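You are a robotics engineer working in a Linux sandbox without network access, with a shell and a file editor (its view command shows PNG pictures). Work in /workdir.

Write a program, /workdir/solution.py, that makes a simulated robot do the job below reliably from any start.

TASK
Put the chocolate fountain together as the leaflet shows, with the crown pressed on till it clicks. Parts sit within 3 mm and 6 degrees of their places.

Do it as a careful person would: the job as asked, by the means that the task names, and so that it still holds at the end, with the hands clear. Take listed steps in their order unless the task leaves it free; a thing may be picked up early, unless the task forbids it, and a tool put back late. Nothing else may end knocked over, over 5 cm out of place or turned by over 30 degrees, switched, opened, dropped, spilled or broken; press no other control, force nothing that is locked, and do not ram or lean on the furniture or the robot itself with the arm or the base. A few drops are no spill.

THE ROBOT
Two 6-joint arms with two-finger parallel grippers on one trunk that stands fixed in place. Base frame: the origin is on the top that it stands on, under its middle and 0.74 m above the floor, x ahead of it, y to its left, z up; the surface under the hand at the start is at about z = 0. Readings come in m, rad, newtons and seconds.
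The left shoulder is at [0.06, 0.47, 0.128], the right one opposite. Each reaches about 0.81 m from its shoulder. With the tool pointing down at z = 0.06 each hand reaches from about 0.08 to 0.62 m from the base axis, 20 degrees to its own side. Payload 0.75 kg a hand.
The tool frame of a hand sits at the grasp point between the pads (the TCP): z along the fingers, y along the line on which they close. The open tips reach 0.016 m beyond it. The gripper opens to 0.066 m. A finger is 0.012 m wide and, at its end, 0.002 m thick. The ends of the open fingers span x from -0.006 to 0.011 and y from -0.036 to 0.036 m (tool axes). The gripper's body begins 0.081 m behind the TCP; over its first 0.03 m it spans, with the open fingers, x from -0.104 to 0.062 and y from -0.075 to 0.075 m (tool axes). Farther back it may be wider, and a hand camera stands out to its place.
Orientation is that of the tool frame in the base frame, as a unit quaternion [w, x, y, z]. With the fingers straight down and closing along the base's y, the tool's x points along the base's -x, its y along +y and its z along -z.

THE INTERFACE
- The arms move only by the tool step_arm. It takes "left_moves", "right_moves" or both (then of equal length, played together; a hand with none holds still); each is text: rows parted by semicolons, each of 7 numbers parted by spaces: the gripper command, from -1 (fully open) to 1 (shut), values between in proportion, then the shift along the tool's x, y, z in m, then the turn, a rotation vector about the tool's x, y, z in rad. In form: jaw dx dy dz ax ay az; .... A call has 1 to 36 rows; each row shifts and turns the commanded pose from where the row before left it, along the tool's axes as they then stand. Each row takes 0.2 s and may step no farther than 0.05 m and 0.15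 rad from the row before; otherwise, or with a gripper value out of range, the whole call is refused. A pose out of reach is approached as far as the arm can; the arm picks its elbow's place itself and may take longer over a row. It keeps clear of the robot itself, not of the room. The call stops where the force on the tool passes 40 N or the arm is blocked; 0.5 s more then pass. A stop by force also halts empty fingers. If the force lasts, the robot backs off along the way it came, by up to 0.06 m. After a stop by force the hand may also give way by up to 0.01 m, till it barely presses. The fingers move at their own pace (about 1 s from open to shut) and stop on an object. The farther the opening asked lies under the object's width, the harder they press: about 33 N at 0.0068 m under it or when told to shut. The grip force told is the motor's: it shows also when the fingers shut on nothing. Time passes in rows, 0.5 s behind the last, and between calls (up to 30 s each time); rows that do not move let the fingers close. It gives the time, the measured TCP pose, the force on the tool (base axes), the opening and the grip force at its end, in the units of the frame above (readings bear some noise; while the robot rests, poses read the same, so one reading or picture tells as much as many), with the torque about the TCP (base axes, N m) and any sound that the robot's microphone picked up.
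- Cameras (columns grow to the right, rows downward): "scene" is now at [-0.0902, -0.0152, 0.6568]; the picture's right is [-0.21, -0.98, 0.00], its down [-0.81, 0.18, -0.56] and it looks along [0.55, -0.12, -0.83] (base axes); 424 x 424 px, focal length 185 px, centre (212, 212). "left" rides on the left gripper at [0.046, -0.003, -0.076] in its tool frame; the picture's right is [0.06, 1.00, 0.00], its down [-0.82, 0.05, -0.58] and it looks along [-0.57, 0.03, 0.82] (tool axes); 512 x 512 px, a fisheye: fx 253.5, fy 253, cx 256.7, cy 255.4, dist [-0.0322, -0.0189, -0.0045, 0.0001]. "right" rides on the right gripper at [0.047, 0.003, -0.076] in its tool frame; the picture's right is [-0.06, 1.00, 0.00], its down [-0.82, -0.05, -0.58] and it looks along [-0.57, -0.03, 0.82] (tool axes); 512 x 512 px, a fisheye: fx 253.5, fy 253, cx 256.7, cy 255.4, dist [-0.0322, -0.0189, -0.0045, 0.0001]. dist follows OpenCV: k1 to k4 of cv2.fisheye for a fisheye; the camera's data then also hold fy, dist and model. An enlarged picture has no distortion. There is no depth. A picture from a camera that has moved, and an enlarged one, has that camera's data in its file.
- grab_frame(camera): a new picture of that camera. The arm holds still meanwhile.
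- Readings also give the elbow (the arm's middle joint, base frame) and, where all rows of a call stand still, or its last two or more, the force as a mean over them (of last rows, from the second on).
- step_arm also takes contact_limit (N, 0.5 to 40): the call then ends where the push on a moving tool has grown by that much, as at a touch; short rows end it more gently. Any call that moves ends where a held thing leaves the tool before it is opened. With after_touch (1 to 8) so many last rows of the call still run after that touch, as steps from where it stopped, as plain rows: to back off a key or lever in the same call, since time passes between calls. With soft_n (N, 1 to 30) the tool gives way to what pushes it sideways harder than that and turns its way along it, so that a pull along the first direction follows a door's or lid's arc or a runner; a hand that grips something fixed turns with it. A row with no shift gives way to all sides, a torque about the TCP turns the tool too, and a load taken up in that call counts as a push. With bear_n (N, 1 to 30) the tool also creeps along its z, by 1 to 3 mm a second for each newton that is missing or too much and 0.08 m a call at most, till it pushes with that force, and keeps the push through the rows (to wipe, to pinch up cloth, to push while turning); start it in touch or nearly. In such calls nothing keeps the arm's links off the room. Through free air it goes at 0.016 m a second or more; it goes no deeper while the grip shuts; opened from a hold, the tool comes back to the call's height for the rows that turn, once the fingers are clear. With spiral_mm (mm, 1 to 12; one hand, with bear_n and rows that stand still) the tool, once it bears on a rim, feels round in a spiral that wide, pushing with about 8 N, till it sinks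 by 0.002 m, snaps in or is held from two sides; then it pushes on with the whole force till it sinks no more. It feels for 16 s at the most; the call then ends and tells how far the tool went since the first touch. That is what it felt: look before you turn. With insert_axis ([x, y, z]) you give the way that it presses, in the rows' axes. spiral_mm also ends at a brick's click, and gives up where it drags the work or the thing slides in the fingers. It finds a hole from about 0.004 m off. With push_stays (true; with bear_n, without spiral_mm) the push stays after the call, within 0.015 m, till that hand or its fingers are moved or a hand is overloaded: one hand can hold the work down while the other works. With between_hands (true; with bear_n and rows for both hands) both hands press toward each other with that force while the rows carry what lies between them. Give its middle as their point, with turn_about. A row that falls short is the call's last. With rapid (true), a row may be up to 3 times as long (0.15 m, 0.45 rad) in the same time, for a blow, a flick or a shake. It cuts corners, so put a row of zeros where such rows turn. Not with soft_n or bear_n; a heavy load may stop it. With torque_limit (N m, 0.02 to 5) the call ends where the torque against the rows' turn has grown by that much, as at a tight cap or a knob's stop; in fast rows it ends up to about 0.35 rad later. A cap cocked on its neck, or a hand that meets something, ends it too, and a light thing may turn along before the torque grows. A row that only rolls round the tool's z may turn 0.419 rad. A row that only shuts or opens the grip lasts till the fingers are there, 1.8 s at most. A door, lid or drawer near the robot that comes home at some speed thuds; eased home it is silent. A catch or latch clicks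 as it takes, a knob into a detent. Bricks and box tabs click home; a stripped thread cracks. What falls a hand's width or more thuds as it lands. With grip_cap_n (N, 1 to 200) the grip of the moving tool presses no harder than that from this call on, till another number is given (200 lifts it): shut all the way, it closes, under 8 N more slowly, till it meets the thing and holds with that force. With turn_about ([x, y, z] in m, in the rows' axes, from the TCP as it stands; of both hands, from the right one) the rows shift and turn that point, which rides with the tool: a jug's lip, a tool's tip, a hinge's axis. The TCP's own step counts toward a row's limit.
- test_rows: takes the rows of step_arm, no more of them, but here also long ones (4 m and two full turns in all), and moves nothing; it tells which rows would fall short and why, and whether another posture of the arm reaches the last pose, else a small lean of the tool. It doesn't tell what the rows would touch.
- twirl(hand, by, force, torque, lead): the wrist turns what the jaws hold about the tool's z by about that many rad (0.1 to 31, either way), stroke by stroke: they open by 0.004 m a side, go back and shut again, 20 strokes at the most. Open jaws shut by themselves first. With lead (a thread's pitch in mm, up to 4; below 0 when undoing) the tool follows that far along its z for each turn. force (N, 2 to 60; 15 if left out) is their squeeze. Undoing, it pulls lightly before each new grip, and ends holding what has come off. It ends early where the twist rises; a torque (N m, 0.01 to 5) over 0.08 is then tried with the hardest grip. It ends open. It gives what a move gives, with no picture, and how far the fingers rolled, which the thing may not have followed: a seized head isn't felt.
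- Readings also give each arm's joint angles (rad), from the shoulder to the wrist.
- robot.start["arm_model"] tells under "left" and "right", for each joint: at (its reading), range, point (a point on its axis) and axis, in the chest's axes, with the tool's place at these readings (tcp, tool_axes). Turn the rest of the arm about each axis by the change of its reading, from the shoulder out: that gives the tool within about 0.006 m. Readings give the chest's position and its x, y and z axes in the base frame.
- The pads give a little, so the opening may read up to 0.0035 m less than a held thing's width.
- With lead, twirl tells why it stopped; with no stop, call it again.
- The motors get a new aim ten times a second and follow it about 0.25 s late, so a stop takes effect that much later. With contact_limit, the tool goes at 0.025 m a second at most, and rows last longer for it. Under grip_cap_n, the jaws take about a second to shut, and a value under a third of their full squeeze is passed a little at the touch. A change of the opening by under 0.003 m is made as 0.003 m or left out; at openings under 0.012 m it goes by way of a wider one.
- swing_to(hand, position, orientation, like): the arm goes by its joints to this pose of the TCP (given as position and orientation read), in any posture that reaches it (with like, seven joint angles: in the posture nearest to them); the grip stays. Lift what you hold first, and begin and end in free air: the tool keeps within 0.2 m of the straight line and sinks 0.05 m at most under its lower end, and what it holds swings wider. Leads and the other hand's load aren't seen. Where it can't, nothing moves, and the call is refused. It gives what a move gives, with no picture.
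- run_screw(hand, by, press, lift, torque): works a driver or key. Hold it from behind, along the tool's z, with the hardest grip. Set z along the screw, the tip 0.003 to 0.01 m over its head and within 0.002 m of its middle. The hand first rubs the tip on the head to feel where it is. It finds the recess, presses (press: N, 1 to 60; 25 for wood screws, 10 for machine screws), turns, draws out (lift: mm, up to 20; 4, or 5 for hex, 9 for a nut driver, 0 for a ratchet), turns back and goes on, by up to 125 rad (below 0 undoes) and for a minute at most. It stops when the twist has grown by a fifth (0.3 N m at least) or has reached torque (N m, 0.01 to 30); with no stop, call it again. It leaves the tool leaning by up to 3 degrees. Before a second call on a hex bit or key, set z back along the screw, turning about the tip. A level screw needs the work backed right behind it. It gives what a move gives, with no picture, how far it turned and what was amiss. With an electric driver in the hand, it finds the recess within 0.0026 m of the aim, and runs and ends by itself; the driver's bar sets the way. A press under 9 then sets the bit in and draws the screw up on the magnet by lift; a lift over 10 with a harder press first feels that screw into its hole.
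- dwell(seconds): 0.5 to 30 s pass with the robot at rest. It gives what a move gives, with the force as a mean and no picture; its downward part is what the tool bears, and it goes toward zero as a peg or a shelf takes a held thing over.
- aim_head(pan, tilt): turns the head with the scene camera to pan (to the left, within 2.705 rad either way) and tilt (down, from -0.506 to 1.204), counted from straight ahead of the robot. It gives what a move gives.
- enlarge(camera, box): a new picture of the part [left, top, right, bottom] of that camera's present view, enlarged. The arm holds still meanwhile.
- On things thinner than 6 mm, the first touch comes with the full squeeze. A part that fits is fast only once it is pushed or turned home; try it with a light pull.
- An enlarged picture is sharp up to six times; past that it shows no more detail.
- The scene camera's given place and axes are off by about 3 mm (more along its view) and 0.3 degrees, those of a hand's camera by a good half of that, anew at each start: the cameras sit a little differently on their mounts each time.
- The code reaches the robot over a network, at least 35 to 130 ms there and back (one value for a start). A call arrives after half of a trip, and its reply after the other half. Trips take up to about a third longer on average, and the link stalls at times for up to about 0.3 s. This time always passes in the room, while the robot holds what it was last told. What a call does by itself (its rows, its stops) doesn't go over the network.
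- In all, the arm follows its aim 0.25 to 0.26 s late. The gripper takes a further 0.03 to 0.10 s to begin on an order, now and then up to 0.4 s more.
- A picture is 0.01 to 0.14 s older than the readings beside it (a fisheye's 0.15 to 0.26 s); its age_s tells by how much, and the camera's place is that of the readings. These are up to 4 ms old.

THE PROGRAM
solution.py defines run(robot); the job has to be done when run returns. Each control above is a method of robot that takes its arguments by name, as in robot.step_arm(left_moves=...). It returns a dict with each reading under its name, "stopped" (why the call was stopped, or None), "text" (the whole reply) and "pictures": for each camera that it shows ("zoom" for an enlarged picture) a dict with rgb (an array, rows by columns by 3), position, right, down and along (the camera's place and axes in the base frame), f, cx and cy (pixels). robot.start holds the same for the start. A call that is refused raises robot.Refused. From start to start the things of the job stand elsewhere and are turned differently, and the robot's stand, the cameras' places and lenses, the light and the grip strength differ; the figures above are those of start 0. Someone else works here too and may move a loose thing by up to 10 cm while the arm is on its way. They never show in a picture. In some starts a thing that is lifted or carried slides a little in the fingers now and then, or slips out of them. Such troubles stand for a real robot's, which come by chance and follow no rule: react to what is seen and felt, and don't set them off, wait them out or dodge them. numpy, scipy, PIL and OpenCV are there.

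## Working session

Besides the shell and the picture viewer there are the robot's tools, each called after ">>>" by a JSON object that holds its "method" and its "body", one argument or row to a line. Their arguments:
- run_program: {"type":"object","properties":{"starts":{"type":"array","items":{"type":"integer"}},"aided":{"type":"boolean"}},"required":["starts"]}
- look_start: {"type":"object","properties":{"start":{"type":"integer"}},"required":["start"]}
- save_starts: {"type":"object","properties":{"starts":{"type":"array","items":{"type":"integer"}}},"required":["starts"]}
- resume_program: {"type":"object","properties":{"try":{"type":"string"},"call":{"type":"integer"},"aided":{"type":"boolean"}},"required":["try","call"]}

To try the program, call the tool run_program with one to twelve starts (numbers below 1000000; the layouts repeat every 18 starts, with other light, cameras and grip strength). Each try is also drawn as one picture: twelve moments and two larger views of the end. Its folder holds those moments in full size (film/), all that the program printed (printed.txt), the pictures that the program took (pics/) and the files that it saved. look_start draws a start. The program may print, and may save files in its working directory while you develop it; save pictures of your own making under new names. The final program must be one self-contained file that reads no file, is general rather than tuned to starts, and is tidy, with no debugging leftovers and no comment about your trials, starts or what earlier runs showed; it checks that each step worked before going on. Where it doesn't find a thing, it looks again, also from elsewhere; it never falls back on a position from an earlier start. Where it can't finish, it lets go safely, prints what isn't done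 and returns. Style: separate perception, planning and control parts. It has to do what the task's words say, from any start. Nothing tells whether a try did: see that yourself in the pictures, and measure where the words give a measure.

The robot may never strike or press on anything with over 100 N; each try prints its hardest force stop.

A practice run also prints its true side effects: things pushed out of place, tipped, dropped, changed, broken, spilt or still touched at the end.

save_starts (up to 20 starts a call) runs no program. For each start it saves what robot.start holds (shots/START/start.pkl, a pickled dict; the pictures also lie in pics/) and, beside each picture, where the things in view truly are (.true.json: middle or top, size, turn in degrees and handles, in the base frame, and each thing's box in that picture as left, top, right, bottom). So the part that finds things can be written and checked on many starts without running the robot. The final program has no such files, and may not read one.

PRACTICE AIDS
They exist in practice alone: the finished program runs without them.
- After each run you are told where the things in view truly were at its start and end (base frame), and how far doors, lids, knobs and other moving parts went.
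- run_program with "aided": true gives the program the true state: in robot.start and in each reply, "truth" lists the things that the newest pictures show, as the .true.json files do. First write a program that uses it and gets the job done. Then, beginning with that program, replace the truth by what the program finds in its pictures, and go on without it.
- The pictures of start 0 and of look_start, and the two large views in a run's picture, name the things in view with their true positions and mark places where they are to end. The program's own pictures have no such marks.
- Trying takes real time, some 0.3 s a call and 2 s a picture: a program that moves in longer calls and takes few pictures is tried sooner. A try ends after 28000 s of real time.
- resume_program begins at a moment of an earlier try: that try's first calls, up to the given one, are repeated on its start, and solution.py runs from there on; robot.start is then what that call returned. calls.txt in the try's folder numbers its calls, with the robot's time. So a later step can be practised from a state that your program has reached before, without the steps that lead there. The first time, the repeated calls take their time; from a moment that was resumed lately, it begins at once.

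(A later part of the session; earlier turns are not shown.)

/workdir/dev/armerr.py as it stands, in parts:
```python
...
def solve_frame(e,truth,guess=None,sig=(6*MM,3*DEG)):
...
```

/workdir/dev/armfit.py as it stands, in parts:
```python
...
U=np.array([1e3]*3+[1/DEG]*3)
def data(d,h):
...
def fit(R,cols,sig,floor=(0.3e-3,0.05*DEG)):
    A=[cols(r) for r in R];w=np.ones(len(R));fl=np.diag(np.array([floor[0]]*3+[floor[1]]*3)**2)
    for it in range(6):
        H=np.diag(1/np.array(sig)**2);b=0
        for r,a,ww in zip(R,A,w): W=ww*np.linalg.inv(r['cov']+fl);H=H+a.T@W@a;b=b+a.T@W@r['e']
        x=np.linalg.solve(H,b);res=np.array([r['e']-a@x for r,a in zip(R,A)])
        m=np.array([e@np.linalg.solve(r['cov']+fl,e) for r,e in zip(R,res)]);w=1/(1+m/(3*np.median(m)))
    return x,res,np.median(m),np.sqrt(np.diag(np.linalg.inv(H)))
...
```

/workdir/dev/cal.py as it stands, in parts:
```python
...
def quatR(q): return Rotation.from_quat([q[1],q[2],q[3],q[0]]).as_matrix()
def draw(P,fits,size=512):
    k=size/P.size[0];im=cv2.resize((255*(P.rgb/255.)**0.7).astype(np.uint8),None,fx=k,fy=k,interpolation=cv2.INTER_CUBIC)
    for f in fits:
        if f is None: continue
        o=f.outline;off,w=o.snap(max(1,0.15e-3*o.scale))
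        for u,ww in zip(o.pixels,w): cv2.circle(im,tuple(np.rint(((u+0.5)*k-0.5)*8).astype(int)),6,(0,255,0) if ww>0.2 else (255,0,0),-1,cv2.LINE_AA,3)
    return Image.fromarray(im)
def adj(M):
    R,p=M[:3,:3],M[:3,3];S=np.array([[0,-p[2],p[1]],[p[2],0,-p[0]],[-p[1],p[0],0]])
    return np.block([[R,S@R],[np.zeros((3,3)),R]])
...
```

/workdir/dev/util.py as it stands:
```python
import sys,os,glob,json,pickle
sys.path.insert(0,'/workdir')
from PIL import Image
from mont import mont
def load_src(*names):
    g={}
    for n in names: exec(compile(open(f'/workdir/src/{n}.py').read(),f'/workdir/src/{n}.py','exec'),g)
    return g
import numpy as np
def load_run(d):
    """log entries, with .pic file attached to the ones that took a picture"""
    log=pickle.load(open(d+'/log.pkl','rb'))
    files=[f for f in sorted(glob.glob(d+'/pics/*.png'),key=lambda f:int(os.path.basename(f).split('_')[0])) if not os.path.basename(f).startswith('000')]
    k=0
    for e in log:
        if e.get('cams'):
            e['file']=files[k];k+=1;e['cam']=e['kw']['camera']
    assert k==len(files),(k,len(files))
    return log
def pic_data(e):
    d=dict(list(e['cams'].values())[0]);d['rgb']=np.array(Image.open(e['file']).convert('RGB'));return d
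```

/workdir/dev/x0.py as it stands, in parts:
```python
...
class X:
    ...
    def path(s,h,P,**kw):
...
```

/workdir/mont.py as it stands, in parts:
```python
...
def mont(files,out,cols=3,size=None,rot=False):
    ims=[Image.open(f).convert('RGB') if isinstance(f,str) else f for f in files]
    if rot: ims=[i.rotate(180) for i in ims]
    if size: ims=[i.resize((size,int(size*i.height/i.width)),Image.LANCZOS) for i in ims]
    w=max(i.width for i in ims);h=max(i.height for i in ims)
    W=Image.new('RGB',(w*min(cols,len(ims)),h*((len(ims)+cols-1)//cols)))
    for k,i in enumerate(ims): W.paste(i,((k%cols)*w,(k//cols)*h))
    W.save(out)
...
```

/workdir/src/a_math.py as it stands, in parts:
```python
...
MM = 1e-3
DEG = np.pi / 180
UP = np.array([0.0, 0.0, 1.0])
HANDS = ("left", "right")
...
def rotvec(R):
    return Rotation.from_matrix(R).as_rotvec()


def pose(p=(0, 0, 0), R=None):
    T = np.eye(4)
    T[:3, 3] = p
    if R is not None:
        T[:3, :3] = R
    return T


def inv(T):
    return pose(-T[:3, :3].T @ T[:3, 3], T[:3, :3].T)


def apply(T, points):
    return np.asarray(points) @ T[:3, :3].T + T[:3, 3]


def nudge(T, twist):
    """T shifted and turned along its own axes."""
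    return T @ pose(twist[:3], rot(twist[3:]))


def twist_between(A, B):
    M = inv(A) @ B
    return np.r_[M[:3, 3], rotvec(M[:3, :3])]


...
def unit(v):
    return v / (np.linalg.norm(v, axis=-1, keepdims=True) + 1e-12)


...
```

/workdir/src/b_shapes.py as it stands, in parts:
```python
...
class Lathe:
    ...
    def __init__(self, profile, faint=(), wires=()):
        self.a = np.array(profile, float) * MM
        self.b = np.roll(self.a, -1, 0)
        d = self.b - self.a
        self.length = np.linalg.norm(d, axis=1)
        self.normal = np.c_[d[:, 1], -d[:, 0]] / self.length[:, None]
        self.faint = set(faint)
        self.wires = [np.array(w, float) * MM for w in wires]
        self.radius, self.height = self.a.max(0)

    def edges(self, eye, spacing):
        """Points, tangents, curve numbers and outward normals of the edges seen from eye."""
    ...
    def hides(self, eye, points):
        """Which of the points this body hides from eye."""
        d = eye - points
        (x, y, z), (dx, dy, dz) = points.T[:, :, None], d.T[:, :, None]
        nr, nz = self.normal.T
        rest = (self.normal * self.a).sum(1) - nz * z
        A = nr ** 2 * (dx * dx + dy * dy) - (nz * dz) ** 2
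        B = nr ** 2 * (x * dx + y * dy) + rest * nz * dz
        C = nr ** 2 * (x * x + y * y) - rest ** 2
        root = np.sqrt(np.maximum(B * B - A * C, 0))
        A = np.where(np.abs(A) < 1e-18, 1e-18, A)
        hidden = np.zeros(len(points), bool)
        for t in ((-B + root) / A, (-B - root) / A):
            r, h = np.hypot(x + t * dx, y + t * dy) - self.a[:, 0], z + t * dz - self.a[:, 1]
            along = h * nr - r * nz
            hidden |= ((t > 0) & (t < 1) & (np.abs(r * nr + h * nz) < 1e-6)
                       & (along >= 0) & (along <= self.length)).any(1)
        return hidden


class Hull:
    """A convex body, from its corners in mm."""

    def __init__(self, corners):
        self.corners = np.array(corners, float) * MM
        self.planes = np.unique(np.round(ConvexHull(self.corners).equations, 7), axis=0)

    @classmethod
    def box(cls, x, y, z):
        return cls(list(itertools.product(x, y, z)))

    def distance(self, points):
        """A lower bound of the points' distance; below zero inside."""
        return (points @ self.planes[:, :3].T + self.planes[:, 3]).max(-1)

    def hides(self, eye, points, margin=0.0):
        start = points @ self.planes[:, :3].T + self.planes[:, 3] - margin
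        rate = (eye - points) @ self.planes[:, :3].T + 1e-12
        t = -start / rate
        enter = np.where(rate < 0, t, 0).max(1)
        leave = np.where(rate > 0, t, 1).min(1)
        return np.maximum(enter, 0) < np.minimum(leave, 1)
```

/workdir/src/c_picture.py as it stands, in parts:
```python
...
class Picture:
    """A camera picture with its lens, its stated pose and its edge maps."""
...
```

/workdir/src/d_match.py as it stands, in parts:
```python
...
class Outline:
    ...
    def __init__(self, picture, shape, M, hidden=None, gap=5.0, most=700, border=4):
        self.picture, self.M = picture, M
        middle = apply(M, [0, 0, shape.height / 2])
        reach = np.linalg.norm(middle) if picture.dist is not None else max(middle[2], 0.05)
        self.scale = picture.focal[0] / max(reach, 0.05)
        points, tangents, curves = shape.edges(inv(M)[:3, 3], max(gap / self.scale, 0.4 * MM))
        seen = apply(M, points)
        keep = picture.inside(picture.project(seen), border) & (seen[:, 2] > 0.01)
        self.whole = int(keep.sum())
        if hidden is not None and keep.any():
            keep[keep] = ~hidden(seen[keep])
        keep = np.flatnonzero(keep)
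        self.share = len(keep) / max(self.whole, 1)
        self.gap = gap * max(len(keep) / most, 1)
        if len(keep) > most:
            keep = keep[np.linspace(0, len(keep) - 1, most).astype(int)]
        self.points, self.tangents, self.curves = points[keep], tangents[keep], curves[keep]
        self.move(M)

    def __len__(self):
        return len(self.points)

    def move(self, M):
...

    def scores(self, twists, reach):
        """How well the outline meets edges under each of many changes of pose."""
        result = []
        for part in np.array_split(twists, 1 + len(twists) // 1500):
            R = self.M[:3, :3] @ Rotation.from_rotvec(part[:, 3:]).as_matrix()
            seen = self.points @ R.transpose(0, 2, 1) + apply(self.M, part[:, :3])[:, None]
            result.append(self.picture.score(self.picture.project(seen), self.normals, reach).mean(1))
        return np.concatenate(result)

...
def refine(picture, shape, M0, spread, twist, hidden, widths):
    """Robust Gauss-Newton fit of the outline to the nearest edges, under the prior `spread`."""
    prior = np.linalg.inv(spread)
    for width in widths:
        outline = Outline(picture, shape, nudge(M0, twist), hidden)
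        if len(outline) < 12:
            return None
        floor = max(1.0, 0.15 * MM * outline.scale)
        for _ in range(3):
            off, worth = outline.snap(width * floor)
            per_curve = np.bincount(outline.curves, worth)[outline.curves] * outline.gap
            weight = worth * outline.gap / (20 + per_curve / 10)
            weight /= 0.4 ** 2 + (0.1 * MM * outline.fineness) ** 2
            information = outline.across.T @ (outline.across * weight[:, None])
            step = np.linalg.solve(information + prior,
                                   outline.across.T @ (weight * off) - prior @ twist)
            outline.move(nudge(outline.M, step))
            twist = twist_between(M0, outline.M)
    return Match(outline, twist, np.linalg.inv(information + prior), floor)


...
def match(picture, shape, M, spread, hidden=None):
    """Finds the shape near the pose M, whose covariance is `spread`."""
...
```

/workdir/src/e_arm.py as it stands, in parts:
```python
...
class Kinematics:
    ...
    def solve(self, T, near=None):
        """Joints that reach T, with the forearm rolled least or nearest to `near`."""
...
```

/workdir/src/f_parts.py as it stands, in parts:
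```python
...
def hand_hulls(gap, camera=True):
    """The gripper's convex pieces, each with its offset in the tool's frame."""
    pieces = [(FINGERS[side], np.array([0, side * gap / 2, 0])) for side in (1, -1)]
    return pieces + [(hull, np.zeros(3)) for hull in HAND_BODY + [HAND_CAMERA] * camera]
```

```bash
cd /workdir; cat > dev/armfit2.py <<'E'
import sys; sys.path.insert(0,'dev')
from armfit import *
def tcp_err(r):
    C=r['T']@r['TC'];Ct=nudge(C,r['e']);Tt=Ct@inv(r['TC'])
    return np.r_[Tt[:3,3]-r['T'][:3,3],rotvec(Tt[:3,:3]@r['T'][:3,:3].T)]
if __name__=='__main__':
  for d in ['runs/006_start0','runs/006_start5','runs/006_start10']:
    for h in HANDS:
        R=data(d,h);E=np.array([tcp_err(r) for r in R])*U
        print(d,h,'tcp err mean',np.median(E,0),'sd',1.48*np.median(abs(E-np.median(E,0)),0))
        for r in R:
            r['B']=np.kron(np.eye(2),(r['T']@r['TC'])[:3,:3].T) # world->cam
            lever=(r['T']@r['TC'])[:3,3]-r['T'][:3,3];S=np.cross(np.eye(3),lever).T
            r['W']=r['B']@np.block([[np.eye(3),S],[np.zeros((3,3)),np.eye(3)]])  # tcp world twist -> cam twist
            r['Jt']=np.linalg.solve(r['W'],r['J'])
        ms=[1.5*MM]*3+[0.2*DEG]*3
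        P=lambda r:r['W'][:,:3];Q=lambda r:r['W'][:,3:]
        qc=lambda r:r['q']-[0,0,1.5,0,1.3,0]
        for nm,cols,sig in (
          ('rotoff+posoff',lambda r:np.c_[np.eye(6),Q(r)@r['Jt'][3:],P(r)@r['Jt'][:3]],ms+[3*DEG]*12),
          ('rotoff+poslin',lambda r:np.c_[np.eye(6),Q(r)@r['Jt'][3:],np.kron(np.r_[1,r['T'][:3,3]-[.3,0,.25]],P(r))],ms+[3*DEG]*6+[.01]*3+[.05]*9),
          ('rotoff+posq',lambda r:np.c_[np.eye(6),Q(r)@r['Jt'][3:],np.kron(np.r_[1,qc(r)],P(r))],ms+[3*DEG]*6+[.01]*21),
          ('off+sin',lambda r:np.c_[np.eye(6),r['J'],r['J']*np.sin(r['q']),r['J']*np.cos(r['q']),r['J']*np.sin(2*r['q']),r['J']*np.cos(2*r['q'])],ms+[3*DEG]*6+[1*DEG]*24),
          ('off+base',lambda r:np.c_[np.eye(6),r['J'],P(r),Q(r)],ms+[3*DEG]*6+[.02]*3+[2*DEG]*3),
            ):
            x,res,m,sd=fit(R,cols,sig);print('  ',nm,'chi',round(m,1),'res',1.48*np.median(abs(res),0)*U,'| mount',x[:3]*U[:3],'|',x[6:18]/DEG)
  R=data('runs/006_start0','right')
  for r in R[:26]: print(r['n'],r['q'],tcp_err(r)*U,r['dq']/DEG)
E
python3 dev/armfit2.py
```

```text
runs/006_start0 left tcp err mean [ 0.93  2.35 -7.73  0.63  1.1   2.34] sd [2.23 2.43 1.77 0.74 0.59 0.39]
   rotoff+posoff chi 28.8 res [2.07 2.93 2.32 0.26 0.31 0.39] | mount [-0.47 -1.68  1.93] | [-0.08  0.22  0.22  0.49  0.48 -2.54  0.12  0.23  0.46  0.47  0.68  1.12]
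   rotoff+poslin chi 13.9 res [2.11 1.67 0.74 0.26 0.34 0.39] | mount [-0.95 -2.13  1.33] | [-0.19  0.22  0.22  0.6   0.53 -2.66  0.06  0.22 -0.3  -0.46 -0.51  0.5 ]
   rotoff+posq chi 10.3 res [2.34 1.49 0.71 0.26 0.29 0.39] | mount [-0.97 -1.96  1.22] | [-0.1   0.16  0.16  0.53  0.55 -2.58  0.04 -0.02 -0.05 -0.04 -0.22  0.25]
   off+sin chi 13.0 res [2.62 2.55 0.71 0.24 0.31 0.36] | mount [ 0.26 -2.63  2.01] | [ 0.66 -0.    0.61  0.43 -0.03 -2.41  0.44 -0.26  0.37 -1.21 -0.16 -0.16]
   off+base chi 15.1 res [2.49 2.35 1.02 0.38 0.22 0.36] | mount [-1.18 -1.6   0.77] | [-0.25 -0.03  0.38  0.17  0.64 -3.05  0.23  0.07 -0.19  0.17 -0.58 -0.23]
runs/006_start0 right tcp err mean [-2.13 -1.73 -1.2  -1.43 -2.91  3.11] sd [3.06 7.3  5.52 2.73 1.08 0.64]
   rotoff+posoff chi 74.1 res [3.96 5.15 3.73 0.55 0.43 0.51] | mount [ 4.07 -1.2  -3.69] | [ 1.48 -0.12 -0.12 -3.09 -1.63 -2.46  1.77  0.68 -0.41 -2.9  -0.37  0.47]
   rotoff+poslin chi 76.1 res [3.65 5.11 3.48 0.63 0.53 0.53] | mount [ 1.4   1.48 -5.73] | [ 1.95 -0.25 -0.25 -3.44 -1.63 -2.01 -0.27  0.55 -0.48 -0.81 -0.2  -0.35]
   rotoff+posq chi 50.9 res [3.5  4.57 2.44 0.56 0.47 0.47] | mount [ 1.72 -2.37 -1.32] | [ 1.29 -0.15 -0.15 -3.14 -1.61 -2.64 -0.07 -0.26  0.28  0.03  0.43 -0.17]
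   off+sin chi 51.8 res [3.78 4.21 3.06 0.56 0.39 0.48] | mount [ 3.76 -1.65 -2.95] | [ 0.48  0.23 -1.26 -2.98 -0.93 -2.03  0.85 -0.09  1.81 -0.13 -0.19  0.1 ]
   off+base chi 55.3 res [3.42 4.96 2.22 0.52 0.51 0.48] | mount [ 1.92 -2.99  0.88] | [ 0.95  0.26 -0.49 -2.98 -1.62 -2.71 -0.5  -0.01  0.03 -0.14 -0.14  0.21]
runs/006_start5 left tcp err mean [-4.36 -5.1  -0.35 -2.58 -0.79  2.44] sd [4.53 3.4  2.22 1.38 0.94 0.76]
   rotoff+posoff chi 21.6 res [1.82 2.28 1.68 0.25 0.32 0.34] | mount [-2.02  1.61 -0.48] | [-0.47 -0.05 -0.05  0.47 -2.47 -2.93 -0.88 -0.65  1.26  0.05 -2.35 -2.25]
   rotoff+poslin chi 20.6 res [2.29 2.94 1.64 0.31 0.2  0.22] | mount [-0.9   5.15 -2.19] | [-0.12 -0.04 -0.04  0.5  -2.65 -2.65 -0.36 -0.38 -0.22  0.22  0.34  0.1 ]
   rotoff+posq chi 14.2 res [1.25 1.78 0.69 0.24 0.18 0.27] | mount [-1.42  3.9  -1.28] | [-0.18 -0.05 -0.05  0.48 -2.53 -2.73 -0.16 -0.12 -0.14  0.14  0.17  0.03]
   off+sin chi 32.1 res [3.33 2.04 2.14 0.37 0.56 0.29] | mount [-2.88 -0.2   1.51] | [-0.9  -1.25  0.65 -0.23 -2.29 -3.3   0.05  1.02  0.74 -0.81 -0.21  0.04]
   off+base chi 14.8 res [1.03 2.68 1.11 0.36 0.16 0.25] | mount [-2.05  1.84  1.12] | [-0.33 -0.69  0.6   0.38 -2.47 -2.64 -0.34 -0.02 -0.2  -0.1   0.    0.23]
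runs/006_start5 right tcp err mean [-3.53 -2.3   3.71  0.63  0.43  2.91] sd [4.5  2.7  5.65 0.94 1.36 0.71]
   rotoff+posoff chi 43.4 res [4.61 4.46 2.27 0.5  0.54 0.32] | mount [-0.74 -0.47 -4.79] | [-0.7  -0.12 -0.12  2.21  0.43 -3.51 -0.57  0.2  -0.45  1.45  0.43  0.37]
   rotoff+poslin chi 61.4 res [4.43 5.17 2.84 0.47 0.6  0.36] | mount [ 0.11 -0.47 -3.18] | [-0.76 -0.21 -0.21  2.29  0.53 -3.53 -0.03 -0.08  0.07  0.83  0.42  0.32]
   rotoff+posq chi 39.1 res [3.86 3.28 1.75 0.47 0.53 0.3 ] | mount [ 0.39 -1.43 -1.28] | [-0.86 -0.14 -0.14  2.18  0.48 -3.65  0.06  0.09  0.26 -0.13 -0.15 -0.07]
   off+sin chi 38.4 res [4.47 3.67 2.14 0.44 0.53 0.29] | mount [-1.16 -0.45 -4.72] | [-0.14 -0.09 -0.5   1.79  0.79 -3.55 -0.4   1.03 -0.09 -2.29 -0.11  0.11]
   off+base chi 36.3 res [4.07 3.04 1.82 0.39 0.5  0.35] | mount [-0.57  0.01 -2.82] | [-0.85  0.44 -0.49  2.22  0.28 -3.24 -0.11 -0.17  0.09 -0.06 -0.41  0.39]
runs/006_start10 left tcp err mean [-3.11 -2.78 -8.43  1.49 -2.53 -0.5 ] sd [3.62 3.12 3.3  1.07 0.67 0.37]
   rotoff+posoff chi 28.6 res [2.49 1.44 1.35 0.21 0.29 0.31] | mount [-2.99 -3.13  0.22] | [-0.99  0.25  0.25  3.06 -0.51 -0.   -0.98  0.53  0.5   2.09 -0.74 -2.74]
   rotoff+poslin chi 57.4 res [3.4  4.57 1.51 0.34 0.27 0.28] | mount [-0.97 -3.71  0.33] | [-1.2   0.28  0.28  3.44 -0.71 -0.23 -0.21 -0.15 -0.43 -0.47  0.64 -0.68]
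   rotoff+posq chi 22.3 res [2.19 1.3  0.96 0.2  0.28 0.31] | mount [-2.01 -2.86 -0.57] | [-0.78  0.26  0.26  3.18 -0.63  0.17 -0.12  0.01 -0.05 -0.05  0.17  0.34]
   off+sin chi 30.7 res [2.33 3.57 1.69 0.34 0.36 0.33] | mount [-3.77 -3.75  0.34] | [-0.78 -0.44  0.3   2.13 -1.69  0.18 -0.09 -0.41  0.31 -1.37  1.61 -0.33]
   off+base chi 23.8 res [1.79 1.63 1.35 0.2  0.21 0.32] | mount [-2.31 -2.53 -0.02] | [-0.89  0.4   0.23  2.45 -0.49 -0.41 -0.13 -0.1  -0.16  0.27 -1.   -0.26]
runs/006_start10 right tcp err mean [-4.51  3.69  3.01  2.65 -0.64 -2.68] sd [4.08 3.45 3.81 0.59 0.74 0.56]
   rotoff+posoff chi 58.6 res [4.48 3.52 2.47 0.49 0.45 0.75] | mount [ 1.52 -1.27 -7.01] | [ 0.41  0.15  0.15  0.81 -2.65  3.22  0.32 -0.95  1.05  1.07 -2.58 -4.1 ]
   rotoff+poslin chi 41.6 res [3.85 3.62 2.05 0.55 0.42 0.85] | mount [ 0.51  3.4  -6.12] | [-0.29  0.06  0.06  1.08 -2.67  2.57 -0.39  0.47  0.06  1.29 -1.44 -0.01]
   rotoff+posq chi 34.8 res [3.47 4.03 1.73 0.56 0.45 0.82] | mount [ 1.56  0.46 -4.33] | [-0.07  0.04  0.04  1.   -2.44  2.8   0.04 -0.07 -0.02 -0.22  0.41  0.05]
   off+sin chi 48.7 res [3.68 3.96 2.25 0.51 0.38 0.77] | mount [ 1.78 -0.08 -7.31] | [ 0.01 -0.99  1.1   0.42 -1.94  3.01  0.06  2.34 -0.55  0.9  -0.3   0.14]
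   off+base chi 38.7 res [3.02 4.32 2.29 0.5  0.5  0.86] | mount [ 0.82 -1.15 -4.54] | [-0.18 -0.35  0.25  0.82 -2.52  2.77 -0.35 -0.06 -0.02 -0.21  0.32  0.12]
144 [ 1.2  -0.41  1.88 -0.04  1.58  0.77] [-1.31  9.3  -0.26 -0.3  -3.36  4.07] [-0.13  0.44 -0.81  0.6   0.38 -0.18]
147 [-0.35 -0.8   2.38  0.94  1.5  -2.72] [-5.08 -5.72 -8.84 -4.71 -2.21  1.61] [ 1.03  0.06 -0.12 -0.6  -0.78  0.91]
149 [-0.15 -0.94  2.43  0.77  1.52 -1.92] [-4.42 -8.2  -6.84 -3.83 -2.63  1.83] [ 1.56  0.31 -0.25 -0.84 -0.72  1.84]
151 [ 0.54  0.05  1.43  0.19  1.46 -1.49] [-1.25  3.13  3.31 -2.73 -3.49  3.73] [ 0.53  0.31 -0.3  -0.19 -0.19  0.31]
153 [ 0.31 -1.13  2.42  0.21  1.24 -1.31] [-0.93 -6.93  2.26 -3.43 -3.63  2.34] [ 1.18  0.75 -0.27 -0.72  0.23  1.02]
156 [ 0.33 -1.13  2.42  0.2   1.24 -1.29] [-0.8  -6.66  2.95 -3.39 -3.74  2.35] [-0.02  0.75 -0.27  0.03  0.28 -0.24]
159 [ 0.32 -1.14  2.44  0.2   1.24 -1.29] [ 0.22 -7.18  2.37 -3.46 -3.57  2.48] [ 0.38  1.32 -1.25 -0.09  0.51  0.05]
162 [ 0.28 -1.13  2.44  0.24  1.25 -1.35] [-0.17 -8.13  2.39 -3.71 -3.58  2.27] [ 2.85  0.75 -0.96 -2.09 -0.17  2.97]
165 [ 0.29 -1.14  2.44  0.23  1.25 -1.33] [ 1.53 -7.85  2.53 -3.1  -2.91  3.15] [ 2.27  1.15 -0.96 -1.58 -0.    2.23]
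167 [ 0.43 -0.24  1.58  0.01  1.74 -0.58] [-1.07 -0.3   2.56 -2.08 -2.49  3.87] [ 0.56  0.67 -0.99 -0.24  0.41  0.64]
169 [ 0.75 -0.08  1.56 -0.06  1.53 -0.81] [ 0.07  1.97  3.46 -1.93 -2.91  3.75] [ 0.31  0.42 -0.72 -0.06  0.14 -0.08]
171 [-1.08 -1.31  2.49  0.84  2.13 -1.57] [-6.34 -5.92 -5.39 -3.12  0.52  0.75] [14.15 -0.02 -0.17 -1.39 -8.89  9.89]
174 [1.25 0.41 0.84 0.02 1.84 0.75] [-5.06  6.31 -0.1   1.6  -2.64  3.11] [-0.32 -0.01 -0.58  0.39  0.12  0.05]
176 [ 1.09 -0.86  2.12 -0.01  1.46 -0.34] [-1.39  1.82 10.95 -1.06 -3.85  2.78] [-1.99  0.77 -0.51  1.25  0.3  -2.08]
179 [ 1.09 -0.85  2.12 -0.01  1.46 -0.35] [-1.69 -1.92 -5.5   0.89 -3.78  2.16] [-1.99  0.48 -0.17  1.25  0.3  -1.73]
182 [ 1.09 -0.86  2.14 -0.01  1.46 -0.35] [-2.92  0.11 -3.93  0.41 -3.95  2.04] [-1.99  1.   -1.37  1.25  0.7  -1.68]
185 [ 1.09 -0.86  2.12 -0.01  1.46 -0.35] [-2.13 -1.73 -5.71  0.87 -4.05  2.21] [-1.88  0.71 -0.57  1.25  0.7  -1.68]
188 [ 1.08 -0.87  2.13 -0.01  1.46 -0.35] [ 0.63 -0.9  -4.28  0.4  -4.08  2.93] [-1.36  1.11 -1.32  1.07  0.53 -1.33]
190 [ 0.41 -0.39  1.87  0.1   1.6  -0.92] [-0.77 -5.83 -5.88 -1.74 -2.34  3.22] [ 0.07  0.68 -0.82 -0.05  0.3   0.36]
192 [ 0.78 -0.09  1.6  -0.    1.6  -0.18] [14.53  3.07 -0.48 -0.42 -0.26  4.3 ] [ 0.21  0.67 -0.82  0.18  0.46  0.09]
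194 [ 1.13 -0.26  1.71  0.11  1.43 -0.17] [-4.01  1.95 -2.87  0.64 -4.07  3.11] [-0.21 -0.22 -0.19  0.89  0.19 -0.31]
196 [-0.46 -1.16  2.41  0.94  1.8  -0.36] [-8.04 -3.69 -3.91 -3.61 -1.89  0.89] [ 4.29  0.42 -0.25 -1.38 -2.59  2.72]
198 [ 0.13 -0.46  1.87  0.09  1.59 -1.24] [-4.16 -7.25 -8.18 -2.45 -1.97  2.76] [ 1.28  0.59 -1.09 -0.87  0.32  0.72]
201 [ 0.13 -0.45  1.85  0.09  1.59 -1.24] [-2.98 -7.3  -8.39 -2.55 -1.67  2.91] [ 1.28  0.02 -0.06 -0.87  0.2   0.84]
204 [ 0.13 -0.46  1.87  0.09  1.58 -1.24] [-3.87 -4.95  1.55 -3.38 -2.4   3.29] [ 1.28  0.42 -1.09 -0.87  0.61  1.07]
207 [ 0.14 -0.45  1.86  0.09  1.59 -1.23] [-5.54 -7.38 -8.06 -2.6  -2.27  2.82] [ 0.31  0.02 -0.58 -0.58  0.49  0.44]
```

```bash
cd /workdir; cat > dev/t1.py <<'E'
import sys; sys.path.insert(0,'dev')
from armerr import *
np.set_printoptions(precision=2,suppress=True,linewidth=200)
L=load_run('runs/006_start0');truth={}
for e in L:
    for t in e['reply'].get('truth',[]): truth[t['name']]=t
ims=[]
for n in (201,204,176,179):
    P,C,cov,fits,T,TC=solve_frame(L[n],truth);print(n,twist_between(P.stated,C)*np.array([1e3]*3+[57.3]*3),[(round(f.support,2),round(f.surprise,1)) for f in fits])
    ims.append(draw(P,fits,900).crop((0,0,900,560)))
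mont(ims,'pics/a.png',2)
E
python3 dev/t1.py
```

```text
201 [ 1.56 -8.68  0.83  1.7   0.48 -3.83] [(0.51, 1.3), (0.65, 3.2), (0.69, 1.6), (0.52, 2.7), (0.51, 1.0)]
204 [ 2.72  0.55 -4.98  2.29  0.1  -4.77] [(0.49, 2.2), (0.74, 2.7), (0.44, 0.9), (0.45, 0.7), (0.64, 1.6), (0.45, 0.6)]
176 [ 0.41  9.93 -4.62 -0.17  0.26 -4.86] [(0.52, 2.2), (0.58, 2.2), (0.49, 1.5), (0.51, 1.2), (0.45, 1.1)]
179 [ 2.48 -8.72  0.77 -1.95 -0.21 -3.99] [(0.47, 1.1), (0.66, 2.8)]
```

View /workdir/pics/a.png

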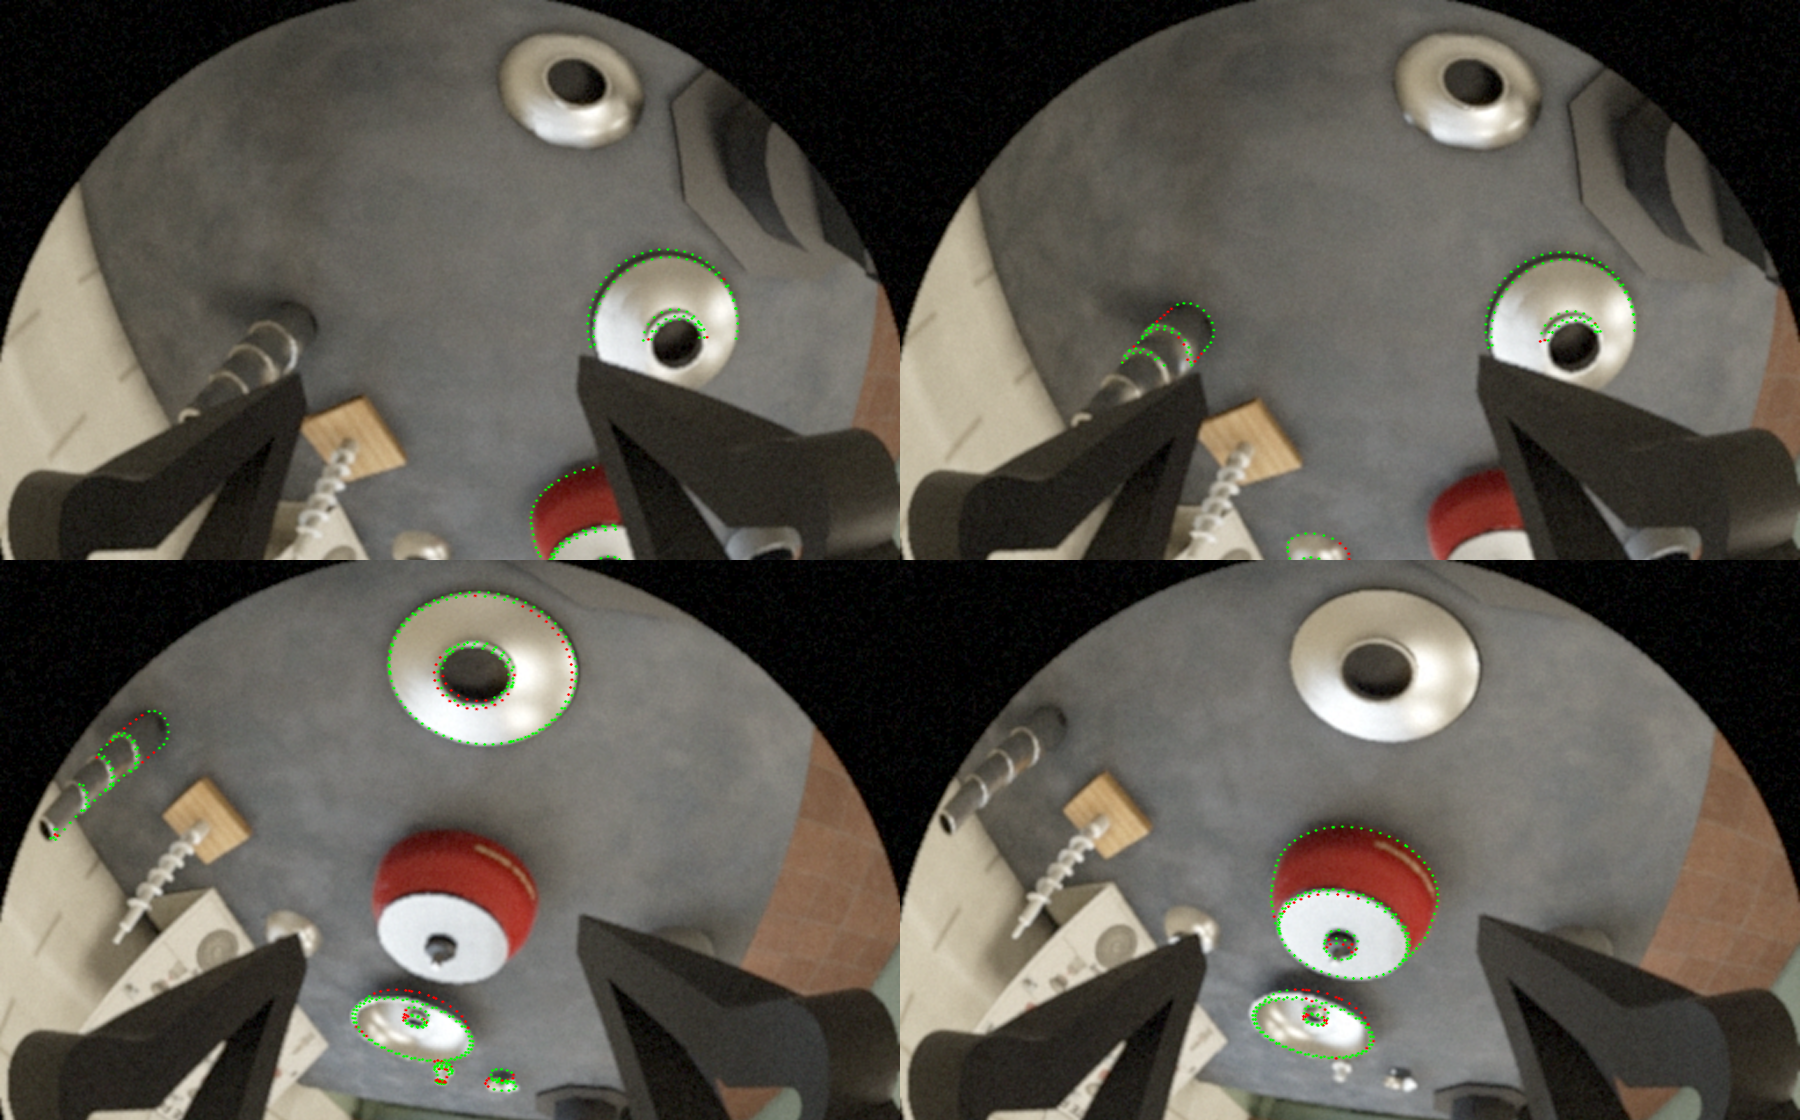

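```bash
cd /workdir; python3 - <<'E'
import re
p='src/b_shapes.py';s=open(p).read()
s=s.replace('''class Hull:
''','''class Group:
    """Several shapes, each with its pose in the group, that hide one another."""

    def __init__(self, members):
        self.members = [(shape, T, inv(T)) for shape, T in members]
        self.middle = np.mean([apply(T, shape.middle) for shape, T in members], 0)

    def edges(self, eye, spacing):
        found = []
        for k, (shape, T, back) in enumerate(self.members):
            points, tangents, curves = shape.edges(apply(back, eye), spacing)
            points = apply(T, points)
            keep = ~self.hides(eye, points + 0.5 * MM * unit(eye - points), but=k)
            found.append((points[keep], tangents[keep] @ T[:3, :3].T, curves[keep] + 200 * k))
        return tuple(np.concatenate(column) for column in zip(*found))

    def hides(self, eye, points, but=None):
        hidden = np.zeros(len(points), bool)
        for k, (shape, _, back) in enumerate(self.members):
            if k != but:
                hidden |= shape.hides(apply(back, eye), apply(back, points))
        return hidden


class Hull:
''')
s=s.replace('''        self.radius, self.height = self.a.max(0)
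''','''        self.radius, self.height = self.a.max(0)
        self.middle = UP * self.height / 2
''')
s=s.replace('''        d = eye - points
        (x, y, z), (dx, dy, dz) = points.T[:, :, None], d.T[:, :, None]
''','''        d = eye - points
        miss = np.linalg.norm(np.cross(self.middle - points, unit(d)), axis=1)
        near = miss < np.hypot(self.radius, self.height / 2)
        (x, y, z), (dx, dy, dz) = points[near].T[:, :, None], d[near].T[:, :, None]
''')
s=s.replace('''            hidden |= ((t > 0) & (t < 1) & (np.abs(r * nr + h * nz) < 1e-6)
                       & (along >= 0) & (along <= self.length)).any(1)''','''            hidden[near] |= ((t > 0) & (t < 1) & (np.abs(r * nr + h * nz) < 1e-6)
                             & (along >= 0) & (along <= self.length)).any(1)''')
open(p,'w').write(s)
p='src/d_match.py';s=open(p).read()
s=s.replace("middle = apply(M, [0, 0, shape.height / 2])","middle = apply(M, shape.middle)")
s=s.replace('''        self.move(M)

    def __len__''','''        self.move(M)
        self.crowded = self.find_crowded()

    def __len__''')
s=s.replace('''    def scores(self''','''    def find_crowded(self):
        """Points with another edge so close beside them that the two blur into one."""
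        d = self.pixels[None] - self.pixels[:, None]
        across = np.abs(np.einsum("ijk,ik->ij", d, self.normals))
        beside = (across < 3.5) & (across > 0.3) & ((d ** 2).sum(-1) < 12 + (0.6 * self.gap) ** 2)
        alike = np.abs(self.normals @ self.normals.T) > 0.85
        return (beside & alike & (self.curves[None] != self.curves[:, None])).any(1)

    def scores(self''')
s=s.replace('''            weight /= 0.4 ** 2 + (0.1 * MM * outline.fineness) ** 2
''','''            weight /= 0.5 ** 2 + (0.1 * MM * outline.fineness) ** 2 + 1.5 ** 2 * outline.crowded
''')
open(p,'w').write(s)
E
cat > dev/armerr.py <<'E'
import sys,time; sys.path.insert(0,'dev')
from cal import *
globals().update(load_src('a_math','b_shapes','c_picture','d_match','e_arm','f_parts'))
NM={'fountain base':'base','auger guide':'guide'}
def solve_frame(e,truth,sig=(7*MM,3*DEG)):
    P=Picture(pic_data(e));h=e['cam'];T=pose(e['state'][h+'_position'],quatR(e['state'][h+'_orientation']))
    CT=inv(P.stated)@T;gap=e['state'][h+'_finger_gap'];TC=inv(CT)
    C=P.stated.copy();cov=np.diag(np.array([sig[0]]*3+[sig[1]]*3)**2)
    O=C@pose([0,0,0.3])
    G=Group([(SHAPES[NM.get(n,n)],inv(O)@pose(np.array([*t['centre'][:2],t['foot_top_z'][0]]))) for n,t in truth.items() if NM.get(n,n) in SHAPES and n!='auger']);G.middle=np.zeros(3)
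    def hidden(p):
        q=apply(TC,p);hid=np.zeros(len(p),bool)
        for H,o in hand_hulls(gap,False): hid|=H.hides(TC[:3,3]-o,q-o,0.001)
        return hid
    M=inv(C)@O;A=-adj(inv(M));f=match(P,G,M,A@cov@A.T,hidden)
    if f is None: return P,C,cov,[],T,TC
    B=adj(f.M)
    return P,O@inv(f.M),B@f.spread@B.T,[f],T,TC
if __name__=='__main__':
  for d in sys.argv[1:]:
    L=load_run(d);truth={}
    for e in L:
        for t in e['reply'].get('truth',[]): truth[t['name']]=t
    out=[]
    for e in L:
        if 'file' in e:
            P,C,cov,fits,T,TC=solve_frame(e,truth)
            out.append(dict(n=e['n'],h=e['cam'],C=C,stated=P.stated,cov=cov,k=2*bool(fits and fits[0].support>0.4 and fits[0].length>800),state=e['state'],cmd=e['cmd'],TC=TC))
    pickle.dump((L[0]['reply'],out),open(d+'/cams.pkl','wb'))
E
export OMP_NUM_THREADS=1; time (python3 dev/armerr.py runs/006_start0 & python3 dev/armerr.py runs/006_start5 runs/006_start10; wait); python3 dev/armfit.py | grep -v "joint-eq\|mount only\|off+grav "; python3 dev/armfit2.py | grep -v "^[0-9]\|poslin"
```

```text
runs/006_start0 left 55 fk [0.29 0.28 0.33 0.06 0.07 0.07] meas sd [1.24 1.16 0.64 0.14 0.15 0.16]
   offsets chi 23.2 res [3.76 2.9  1.47 0.21 0.46 0.33] | mount [-0.68 -2.3   0.89  0.07 -0.06 -0.03] | [ 0.01  0.12  0.45  0.53  0.44 -2.52]
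   off+grav+tau chi 20.9 res [3.29 2.88 1.46 0.22 0.48 0.33] | mount [-0.83 -2.17  1.61  0.1  -0.04 -0.02] | [ 0.03 -0.16  1.07  0.51  0.37 -2.47  0.    0.02 -0.12  0.18  0.24  0.01 -0.03  0.01  0.   -0.03  0.    0.21]
   off+grav+gain chi 16.0 res [3.56 2.43 0.96 0.23 0.45 0.36] | mount [-0.39 -2.16  1.66  0.13 -0.05 -0.04] | [-0.14 -0.82  1.19  0.53  0.24 -2.53  0.    0.12 -0.09 -0.1   0.21  0.03 -0.11 -0.99 -0.45 -0.18 -0.22 -0.03]
runs/006_start0 right 55 fk [0.28 0.35 0.28 0.06 0.07 0.06] meas sd [1.36 1.12 0.63 0.13 0.17 0.12]
   offsets chi 37.3 res [2.96 4.11 2.15 0.44 0.54 0.44] | mount [ 5.66 -1.14 -2.07  0.27 -0.02 -0.16] | [ 1.91 -0.37  0.39 -3.16 -1.75 -2.18]
   off+grav+tau chi 30.5 res [3.6  3.63 2.22 0.39 0.44 0.39] | mount [ 5.54 -0.48 -2.14  0.31  0.03 -0.11] | [ 1.86 -0.7   0.82 -3.12 -1.77 -2.23  0.    0.08 -0.07  0.24 -0.4   0.04  0.13 -0.12  0.05 -0.12 -0.06  0.66]
   off+grav+gain chi 27.4 res [3.33 3.66 1.73 0.36 0.48 0.31] | mount [ 5.4  -1.21 -0.71  0.23  0.03 -0.1 ] | [ 1.63  2.23 -1.56 -3.17 -1.48 -2.18  0.   -0.53  0.49  2.1  -0.16  0.02  0.33  3.44  0.    1.08  0.11  0.08]
runs/006_start5 left 55 fk [0.41 0.38 0.3  0.06 0.07 0.06] meas sd [1.37 1.33 0.89 0.16 0.16 0.12]
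   offsets chi 21.7 res [3.46 2.2  2.31 0.31 0.28 0.45] | mount [-2.66 -0.41  0.14 -0.04 -0.08  0.02] | [-0.73 -1.02  1.23  0.28 -2.64 -3.19]
   off+grav+tau chi 17.6 res [3.5  2.05 2.35 0.32 0.4  0.34] | mount [-2.6  -0.34  0.5  -0.05 -0.14 -0.04] | [-0.72 -1.3   2.62  0.33 -2.67 -3.2   0.    0.04 -0.36  0.62  0.55  0.02 -0.03  0.    0.01 -0.1  -0.01  0.54]
   off+grav+gain chi 15.7 res [3.41 1.83 2.44 0.32 0.36 0.28] | mount [-2.57 -0.79  1.13 -0.05 -0.15 -0.05] | [-0.55 -0.19  1.91  0.32 -2.46 -3.18  0.   -0.19 -0.2  -0.4   0.35  0.01  0.17  1.3  -0.01 -0.58 -0.14  0.04]
runs/006_start5 right 55 fk [0.28 0.36 0.25 0.06 0.06 0.07] meas sd [1.66 1.25 0.72 0.17 0.2  0.14]
   offsets chi 23.7 res [2.7  3.37 1.33 0.42 0.26 0.31] | mount [-1.52 -1.66 -5.24 -0.06 -0.19 -0.15] | [-0.62 -0.23 -0.06  1.91  0.28 -3.59]
   off+grav+tau chi 22.4 res [2.88 3.03 0.88 0.42 0.25 0.28] | mount [-1.69 -1.17 -5.16 -0.05 -0.17 -0.13] | [-0.62 -0.59  0.65  1.89  0.16 -3.6   0.    0.07 -0.13  0.01  0.05 -0.04 -0.08 -0.01 -0.   -0.07  0.    0.76]
   off+grav+gain chi 19.1 res [2.39 3.48 0.96 0.38 0.29 0.17] | mount [-1.64 -1.47 -3.75 -0.09 -0.16 -0.11] | [-0.87 -0.1  -1.59  1.84  0.24 -3.57  0.   -0.04  0.42 -1.03  0.8  -0.04  0.38  0.79  0.07 -0.61  0.59  0.04]
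runs/006_start10 left 55 fk [0.31 0.45 0.31 0.06 0.07 0.07] meas sd [1.13 1.06 0.71 0.12 0.11 0.15]
   offsets chi 26.4 res [3.25 3.09 2.04 0.44 0.41 0.49] | mount [-3.   -4.4   0.22 -0.22  0.    0.09] | [-1.1   0.44  0.32  2.82 -0.64 -0.17]
   off+grav+tau chi 25.7 res [3.27 2.89 2.12 0.42 0.39 0.49] | mount [-3.23 -4.18  1.32 -0.1   0.06  0.11] | [-1.09 -0.04  0.6   2.8  -0.78 -0.11  0.    0.04 -0.01  0.11  0.25 -0.08  0.   -0.05  0.02  0.04  0.    0.4 ]
   off+grav+gain chi 23.1 res [3.07 2.7  1.86 0.44 0.38 0.44] | mount [-3.2  -3.98  0.01 -0.17  0.03  0.1 ] | [-1.44  0.56  2.6   2.85 -0.87 -0.16  0.   -0.05 -0.52 -1.87 -0.12 -0.06 -0.31  0.3  -0.13 -1.17 -0.47 -0.06]
runs/006_start10 right 55 fk [0.28 0.3  0.24 0.05 0.07 0.06] meas sd [1.54 1.37 0.68 0.18 0.18 0.14]
   offsets chi 22.1 res [2.91 2.45 2.22 0.37 0.3  0.27] | mount [ 2.68 -0.89 -6.15 -0.06 -0.28 -0.21] | [ 0.48 -1.24  1.15  0.76 -2.55  3.09]
   off+grav+tau chi 21.0 res [2.85 2.34 1.63 0.37 0.34 0.28] | mount [ 2.63 -0.14 -6.52 -0.1  -0.28 -0.22] | [ 0.49 -1.36  3.31  0.78 -2.6   3.13  0.    0.09 -0.55  0.73  0.06  0.   -0.06 -0.05  0.02 -0.03 -0.03 -0.27]
   off+grav+gain chi 20.2 res [3.11 2.49 1.71 0.34 0.42 0.21] | mount [ 2.63 -0.65 -4.72 -0.14 -0.27 -0.21] | [ 0.01  0.58  0.66  0.75 -2.41  3.12  0.   -0.31  0.08  0.33  0.8  -0.04  0.6   2.6   0.24 -0.15  0.53  0.14]
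runs/006_start0 left tcp err mean [-1.07  3.01 -7.86  0.64  0.66  2.35] sd [1.86 2.28 1.67 0.68 0.56 0.34]
   rotoff+posoff chi 20.1 res [3.19 2.25 1.67 0.23 0.41 0.29] | mount [-0.87 -1.02  0.73] | [-0.07  0.15  0.15  0.56  0.55 -2.57  0.07  0.24  0.49  0.36  0.71  0.8 ]
   rotoff+posq chi 10.0 res [2.13 1.86 0.85 0.22 0.42 0.28] | mount [-1.34 -1.68  1.5 ] | [-0.04  0.09  0.09  0.65  0.57 -2.52 -0.09  0.03  0.15 -0.09 -0.2   0.38]
   off+sin chi 10.0 res [3.53 2.36 0.86 0.2  0.41 0.22] | mount [-0.71 -2.46  1.83] | [ 0.98 -0.2   1.11  0.27 -0.09 -2.66  0.79 -0.23 -0.36 -0.9  -0.04  0.11]
   off+base chi 12.1 res [2.34 1.72 0.75 0.21 0.31 0.29] | mount [-1.23 -0.79  0.27] | [-0.23 -0.14  0.45  0.18  0.66 -3.07  0.16  0.05 -0.21  0.11 -0.8  -0.21]
runs/006_start0 right tcp err mean [-4.28  0.67 -0.86 -2.15 -3.32  3.22] sd [2.09 8.41 1.98 2.77 1.31 0.55]
   rotoff+posoff chi 32.9 res [2.55 3.64 2.15 0.43 0.42 0.33] | mount [ 4.8  -0.55 -3.84] | [ 1.69 -0.07 -0.07 -3.37 -1.65 -2.41  1.74  0.09  0.34 -2.44 -1.3   0.63]
   rotoff+posq chi 15.4 res [2.92 2.43 1.04 0.36 0.43 0.33] | mount [ 3.14 -2.04 -1.04] | [ 1.31 -0.06 -0.06 -3.43 -1.69 -2.79 -0.11 -0.23  0.31 -0.01  0.38 -0.16]
   off+sin chi 24.5 res [3.62 3.39 1.9  0.35 0.45 0.33] | mount [ 5.6  -1.14 -1.17] | [ 1.15 -0.31  0.45 -3.03 -1.55 -2.17  0.6   0.24 -0.49 -0.69 -0.03  0.06]
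   off+base chi 18.3 res [2.52 2.87 1.14 0.36 0.4  0.32] | mount [ 2.85 -3.08 -0.25] | [ 1.13 -0.06  0.18 -3.05 -1.96 -2.75 -0.44  0.1   0.11 -0.4  -0.13  0.13]
runs/006_start5 left tcp err mean [-5.08 -4.16 -0.45 -2.75 -1.08  2.47] sd [4.01 2.83 2.02 1.16 1.01 0.63]
   rotoff+posoff chi 14.7 res [2.05 2.14 1.94 0.28 0.19 0.17] | mount [-2.06  1.52 -1.16] | [-0.48 -0.13 -0.13  0.37 -2.4  -2.91 -0.9  -0.79  1.44  0.32 -2.45 -0.16]
   rotoff+posq chi 5.4 res [1.33 1.7  0.79 0.25 0.15 0.14] | mount [-1.16  2.79 -0.76] | [-0.25 -0.13 -0.13  0.38 -2.41 -2.75 -0.16 -0.14 -0.18  0.15  0.1  -0.1 ]
   off+sin chi 15.4 res [3.68 1.98 2.29 0.27 0.38 0.26] | mount [-2.79 -0.53  0.64] | [-1.02 -1.44  0.87 -0.14 -2.37 -3.33 -0.11  0.36  0.48 -0.33 -0.03  0.17]
   off+base chi 4.8 res [1.42 2.04 1.12 0.28 0.13 0.12] | mount [-2.1   1.56  0.26] | [-0.35 -0.72  0.48  0.41 -2.41 -2.66 -0.35  0.02 -0.25 -0.09  0.03  0.19]
runs/006_start5 right tcp err mean [-5.5  -3.18  3.58  0.65 -0.36  3.04] sd [4.71 2.48 3.36 0.46 1.67 0.46]
   rotoff+posoff chi 20.1 res [2.7  3.02 1.26 0.37 0.3  0.32] | mount [-2.23 -1.01 -5.43] | [-0.78 -0.12 -0.12  1.88  0.11 -3.76 -0.57  0.21 -0.43  1.95  1.09 -0.75]
   rotoff+posq chi 14.4 res [2.03 2.15 1.16 0.37 0.28 0.27] | mount [-1.23 -2.15 -0.45] | [-0.72 -0.09 -0.09  1.77  0.04 -3.77 -0.09  0.12  0.33 -0.17 -0.32 -0.17]
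   off+sin chi 18.0 res [2.38 3.57 0.93 0.38 0.29 0.17] | mount [-1.51 -1.32 -4.4 ] | [-0.55 -0.48 -0.03  1.74  0.82 -3.78  0.14 -0.27  0.04 -0.09  0.03  0.03]
   off+base chi 14.4 res [1.69 3.1  1.2  0.41 0.26 0.27] | mount [-1.68 -0.11 -3.37] | [-0.49  0.02 -0.11  2.1   0.18 -3.51 -0.11 -0.18  0.05 -0.09 -0.65 -0.12]
runs/006_start10 left tcp err mean [-3.87 -1.05 -8.63  1.43 -2.58 -0.54] sd [4.98 2.68 3.49 1.24 0.58 0.37]
   rotoff+posoff chi 21.5 res [3.17 1.85 1.67 0.34 0.43 0.39] | mount [-2.38 -2.75 -0.2 ] | [-0.93  0.2   0.2   3.   -0.51  0.01 -1.09  0.48  0.55  2.35 -0.58 -2.39]
   rotoff+posq chi 18.1 res [3.08 1.58 1.16 0.28 0.37 0.29] | mount [-1.19 -3.38 -0.17] | [-0.79  0.21  0.21  3.14 -0.62  0.13 -0.16  0.02  0.02 -0.06  0.15  0.36]
   off+sin chi 21.0 res [3.06 2.48 2.05 0.4  0.39 0.48] | mount [-3.36 -4.03  0.52] | [-0.82 -0.53  0.18  2.17 -1.51  0.2  -0.09 -0.23  0.53 -1.17  1.42 -0.36]
   off+base chi 14.9 res [2.15 1.51 1.37 0.13 0.27 0.22] | mount [-1.78 -2.35 -0.28] | [-0.97  0.3   0.24  2.49 -0.48 -0.41 -0.14 -0.05 -0.21  0.24 -1.03 -0.15]
runs/006_start10 right tcp err mean [-6.93  2.84  2.61  2.64 -0.91 -2.57] sd [3.57 3.57 2.2  0.51 0.65 0.41]
   rotoff+posoff chi 21.5 res [2.29 1.94 1.8  0.19 0.32 0.17] | mount [ 0.96 -0.58 -6.47] | [ 0.17 -0.02 -0.02  0.48 -2.61  2.82  0.45 -1.09  1.18  1.56 -2.38 -2.09]
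   rotoff+posq chi 9.2 res [1.77 1.18 0.94 0.17 0.26 0.18] | mount [ 0.44  1.42 -5.15] | [-0.3  -0.06 -0.06  0.59 -2.52  2.39 -0.14 -0.04  0.24 -0.31  0.27 -0.19]
   off+sin chi 20.8 res [3.25 2.48 1.7  0.33 0.42 0.22] | mount [ 2.57 -0.71 -4.63] | [ 0.11 -1.31  0.66  0.33 -1.75  3.1   0.94  1.17  0.68  0.64 -0.35  0.26]
   off+base chi 8.8 res [1.79 1.82 1.14 0.2  0.27 0.18] | mount [-0.08  0.27 -3.52] | [-0.02 -0.49  0.35  0.8  -2.57  2.65 -0.48 -0.08 -0.08 -0.23 -0.19 -0.09]
real	3m37.101s
user	5m26.006s
sys	0m1.843s
```

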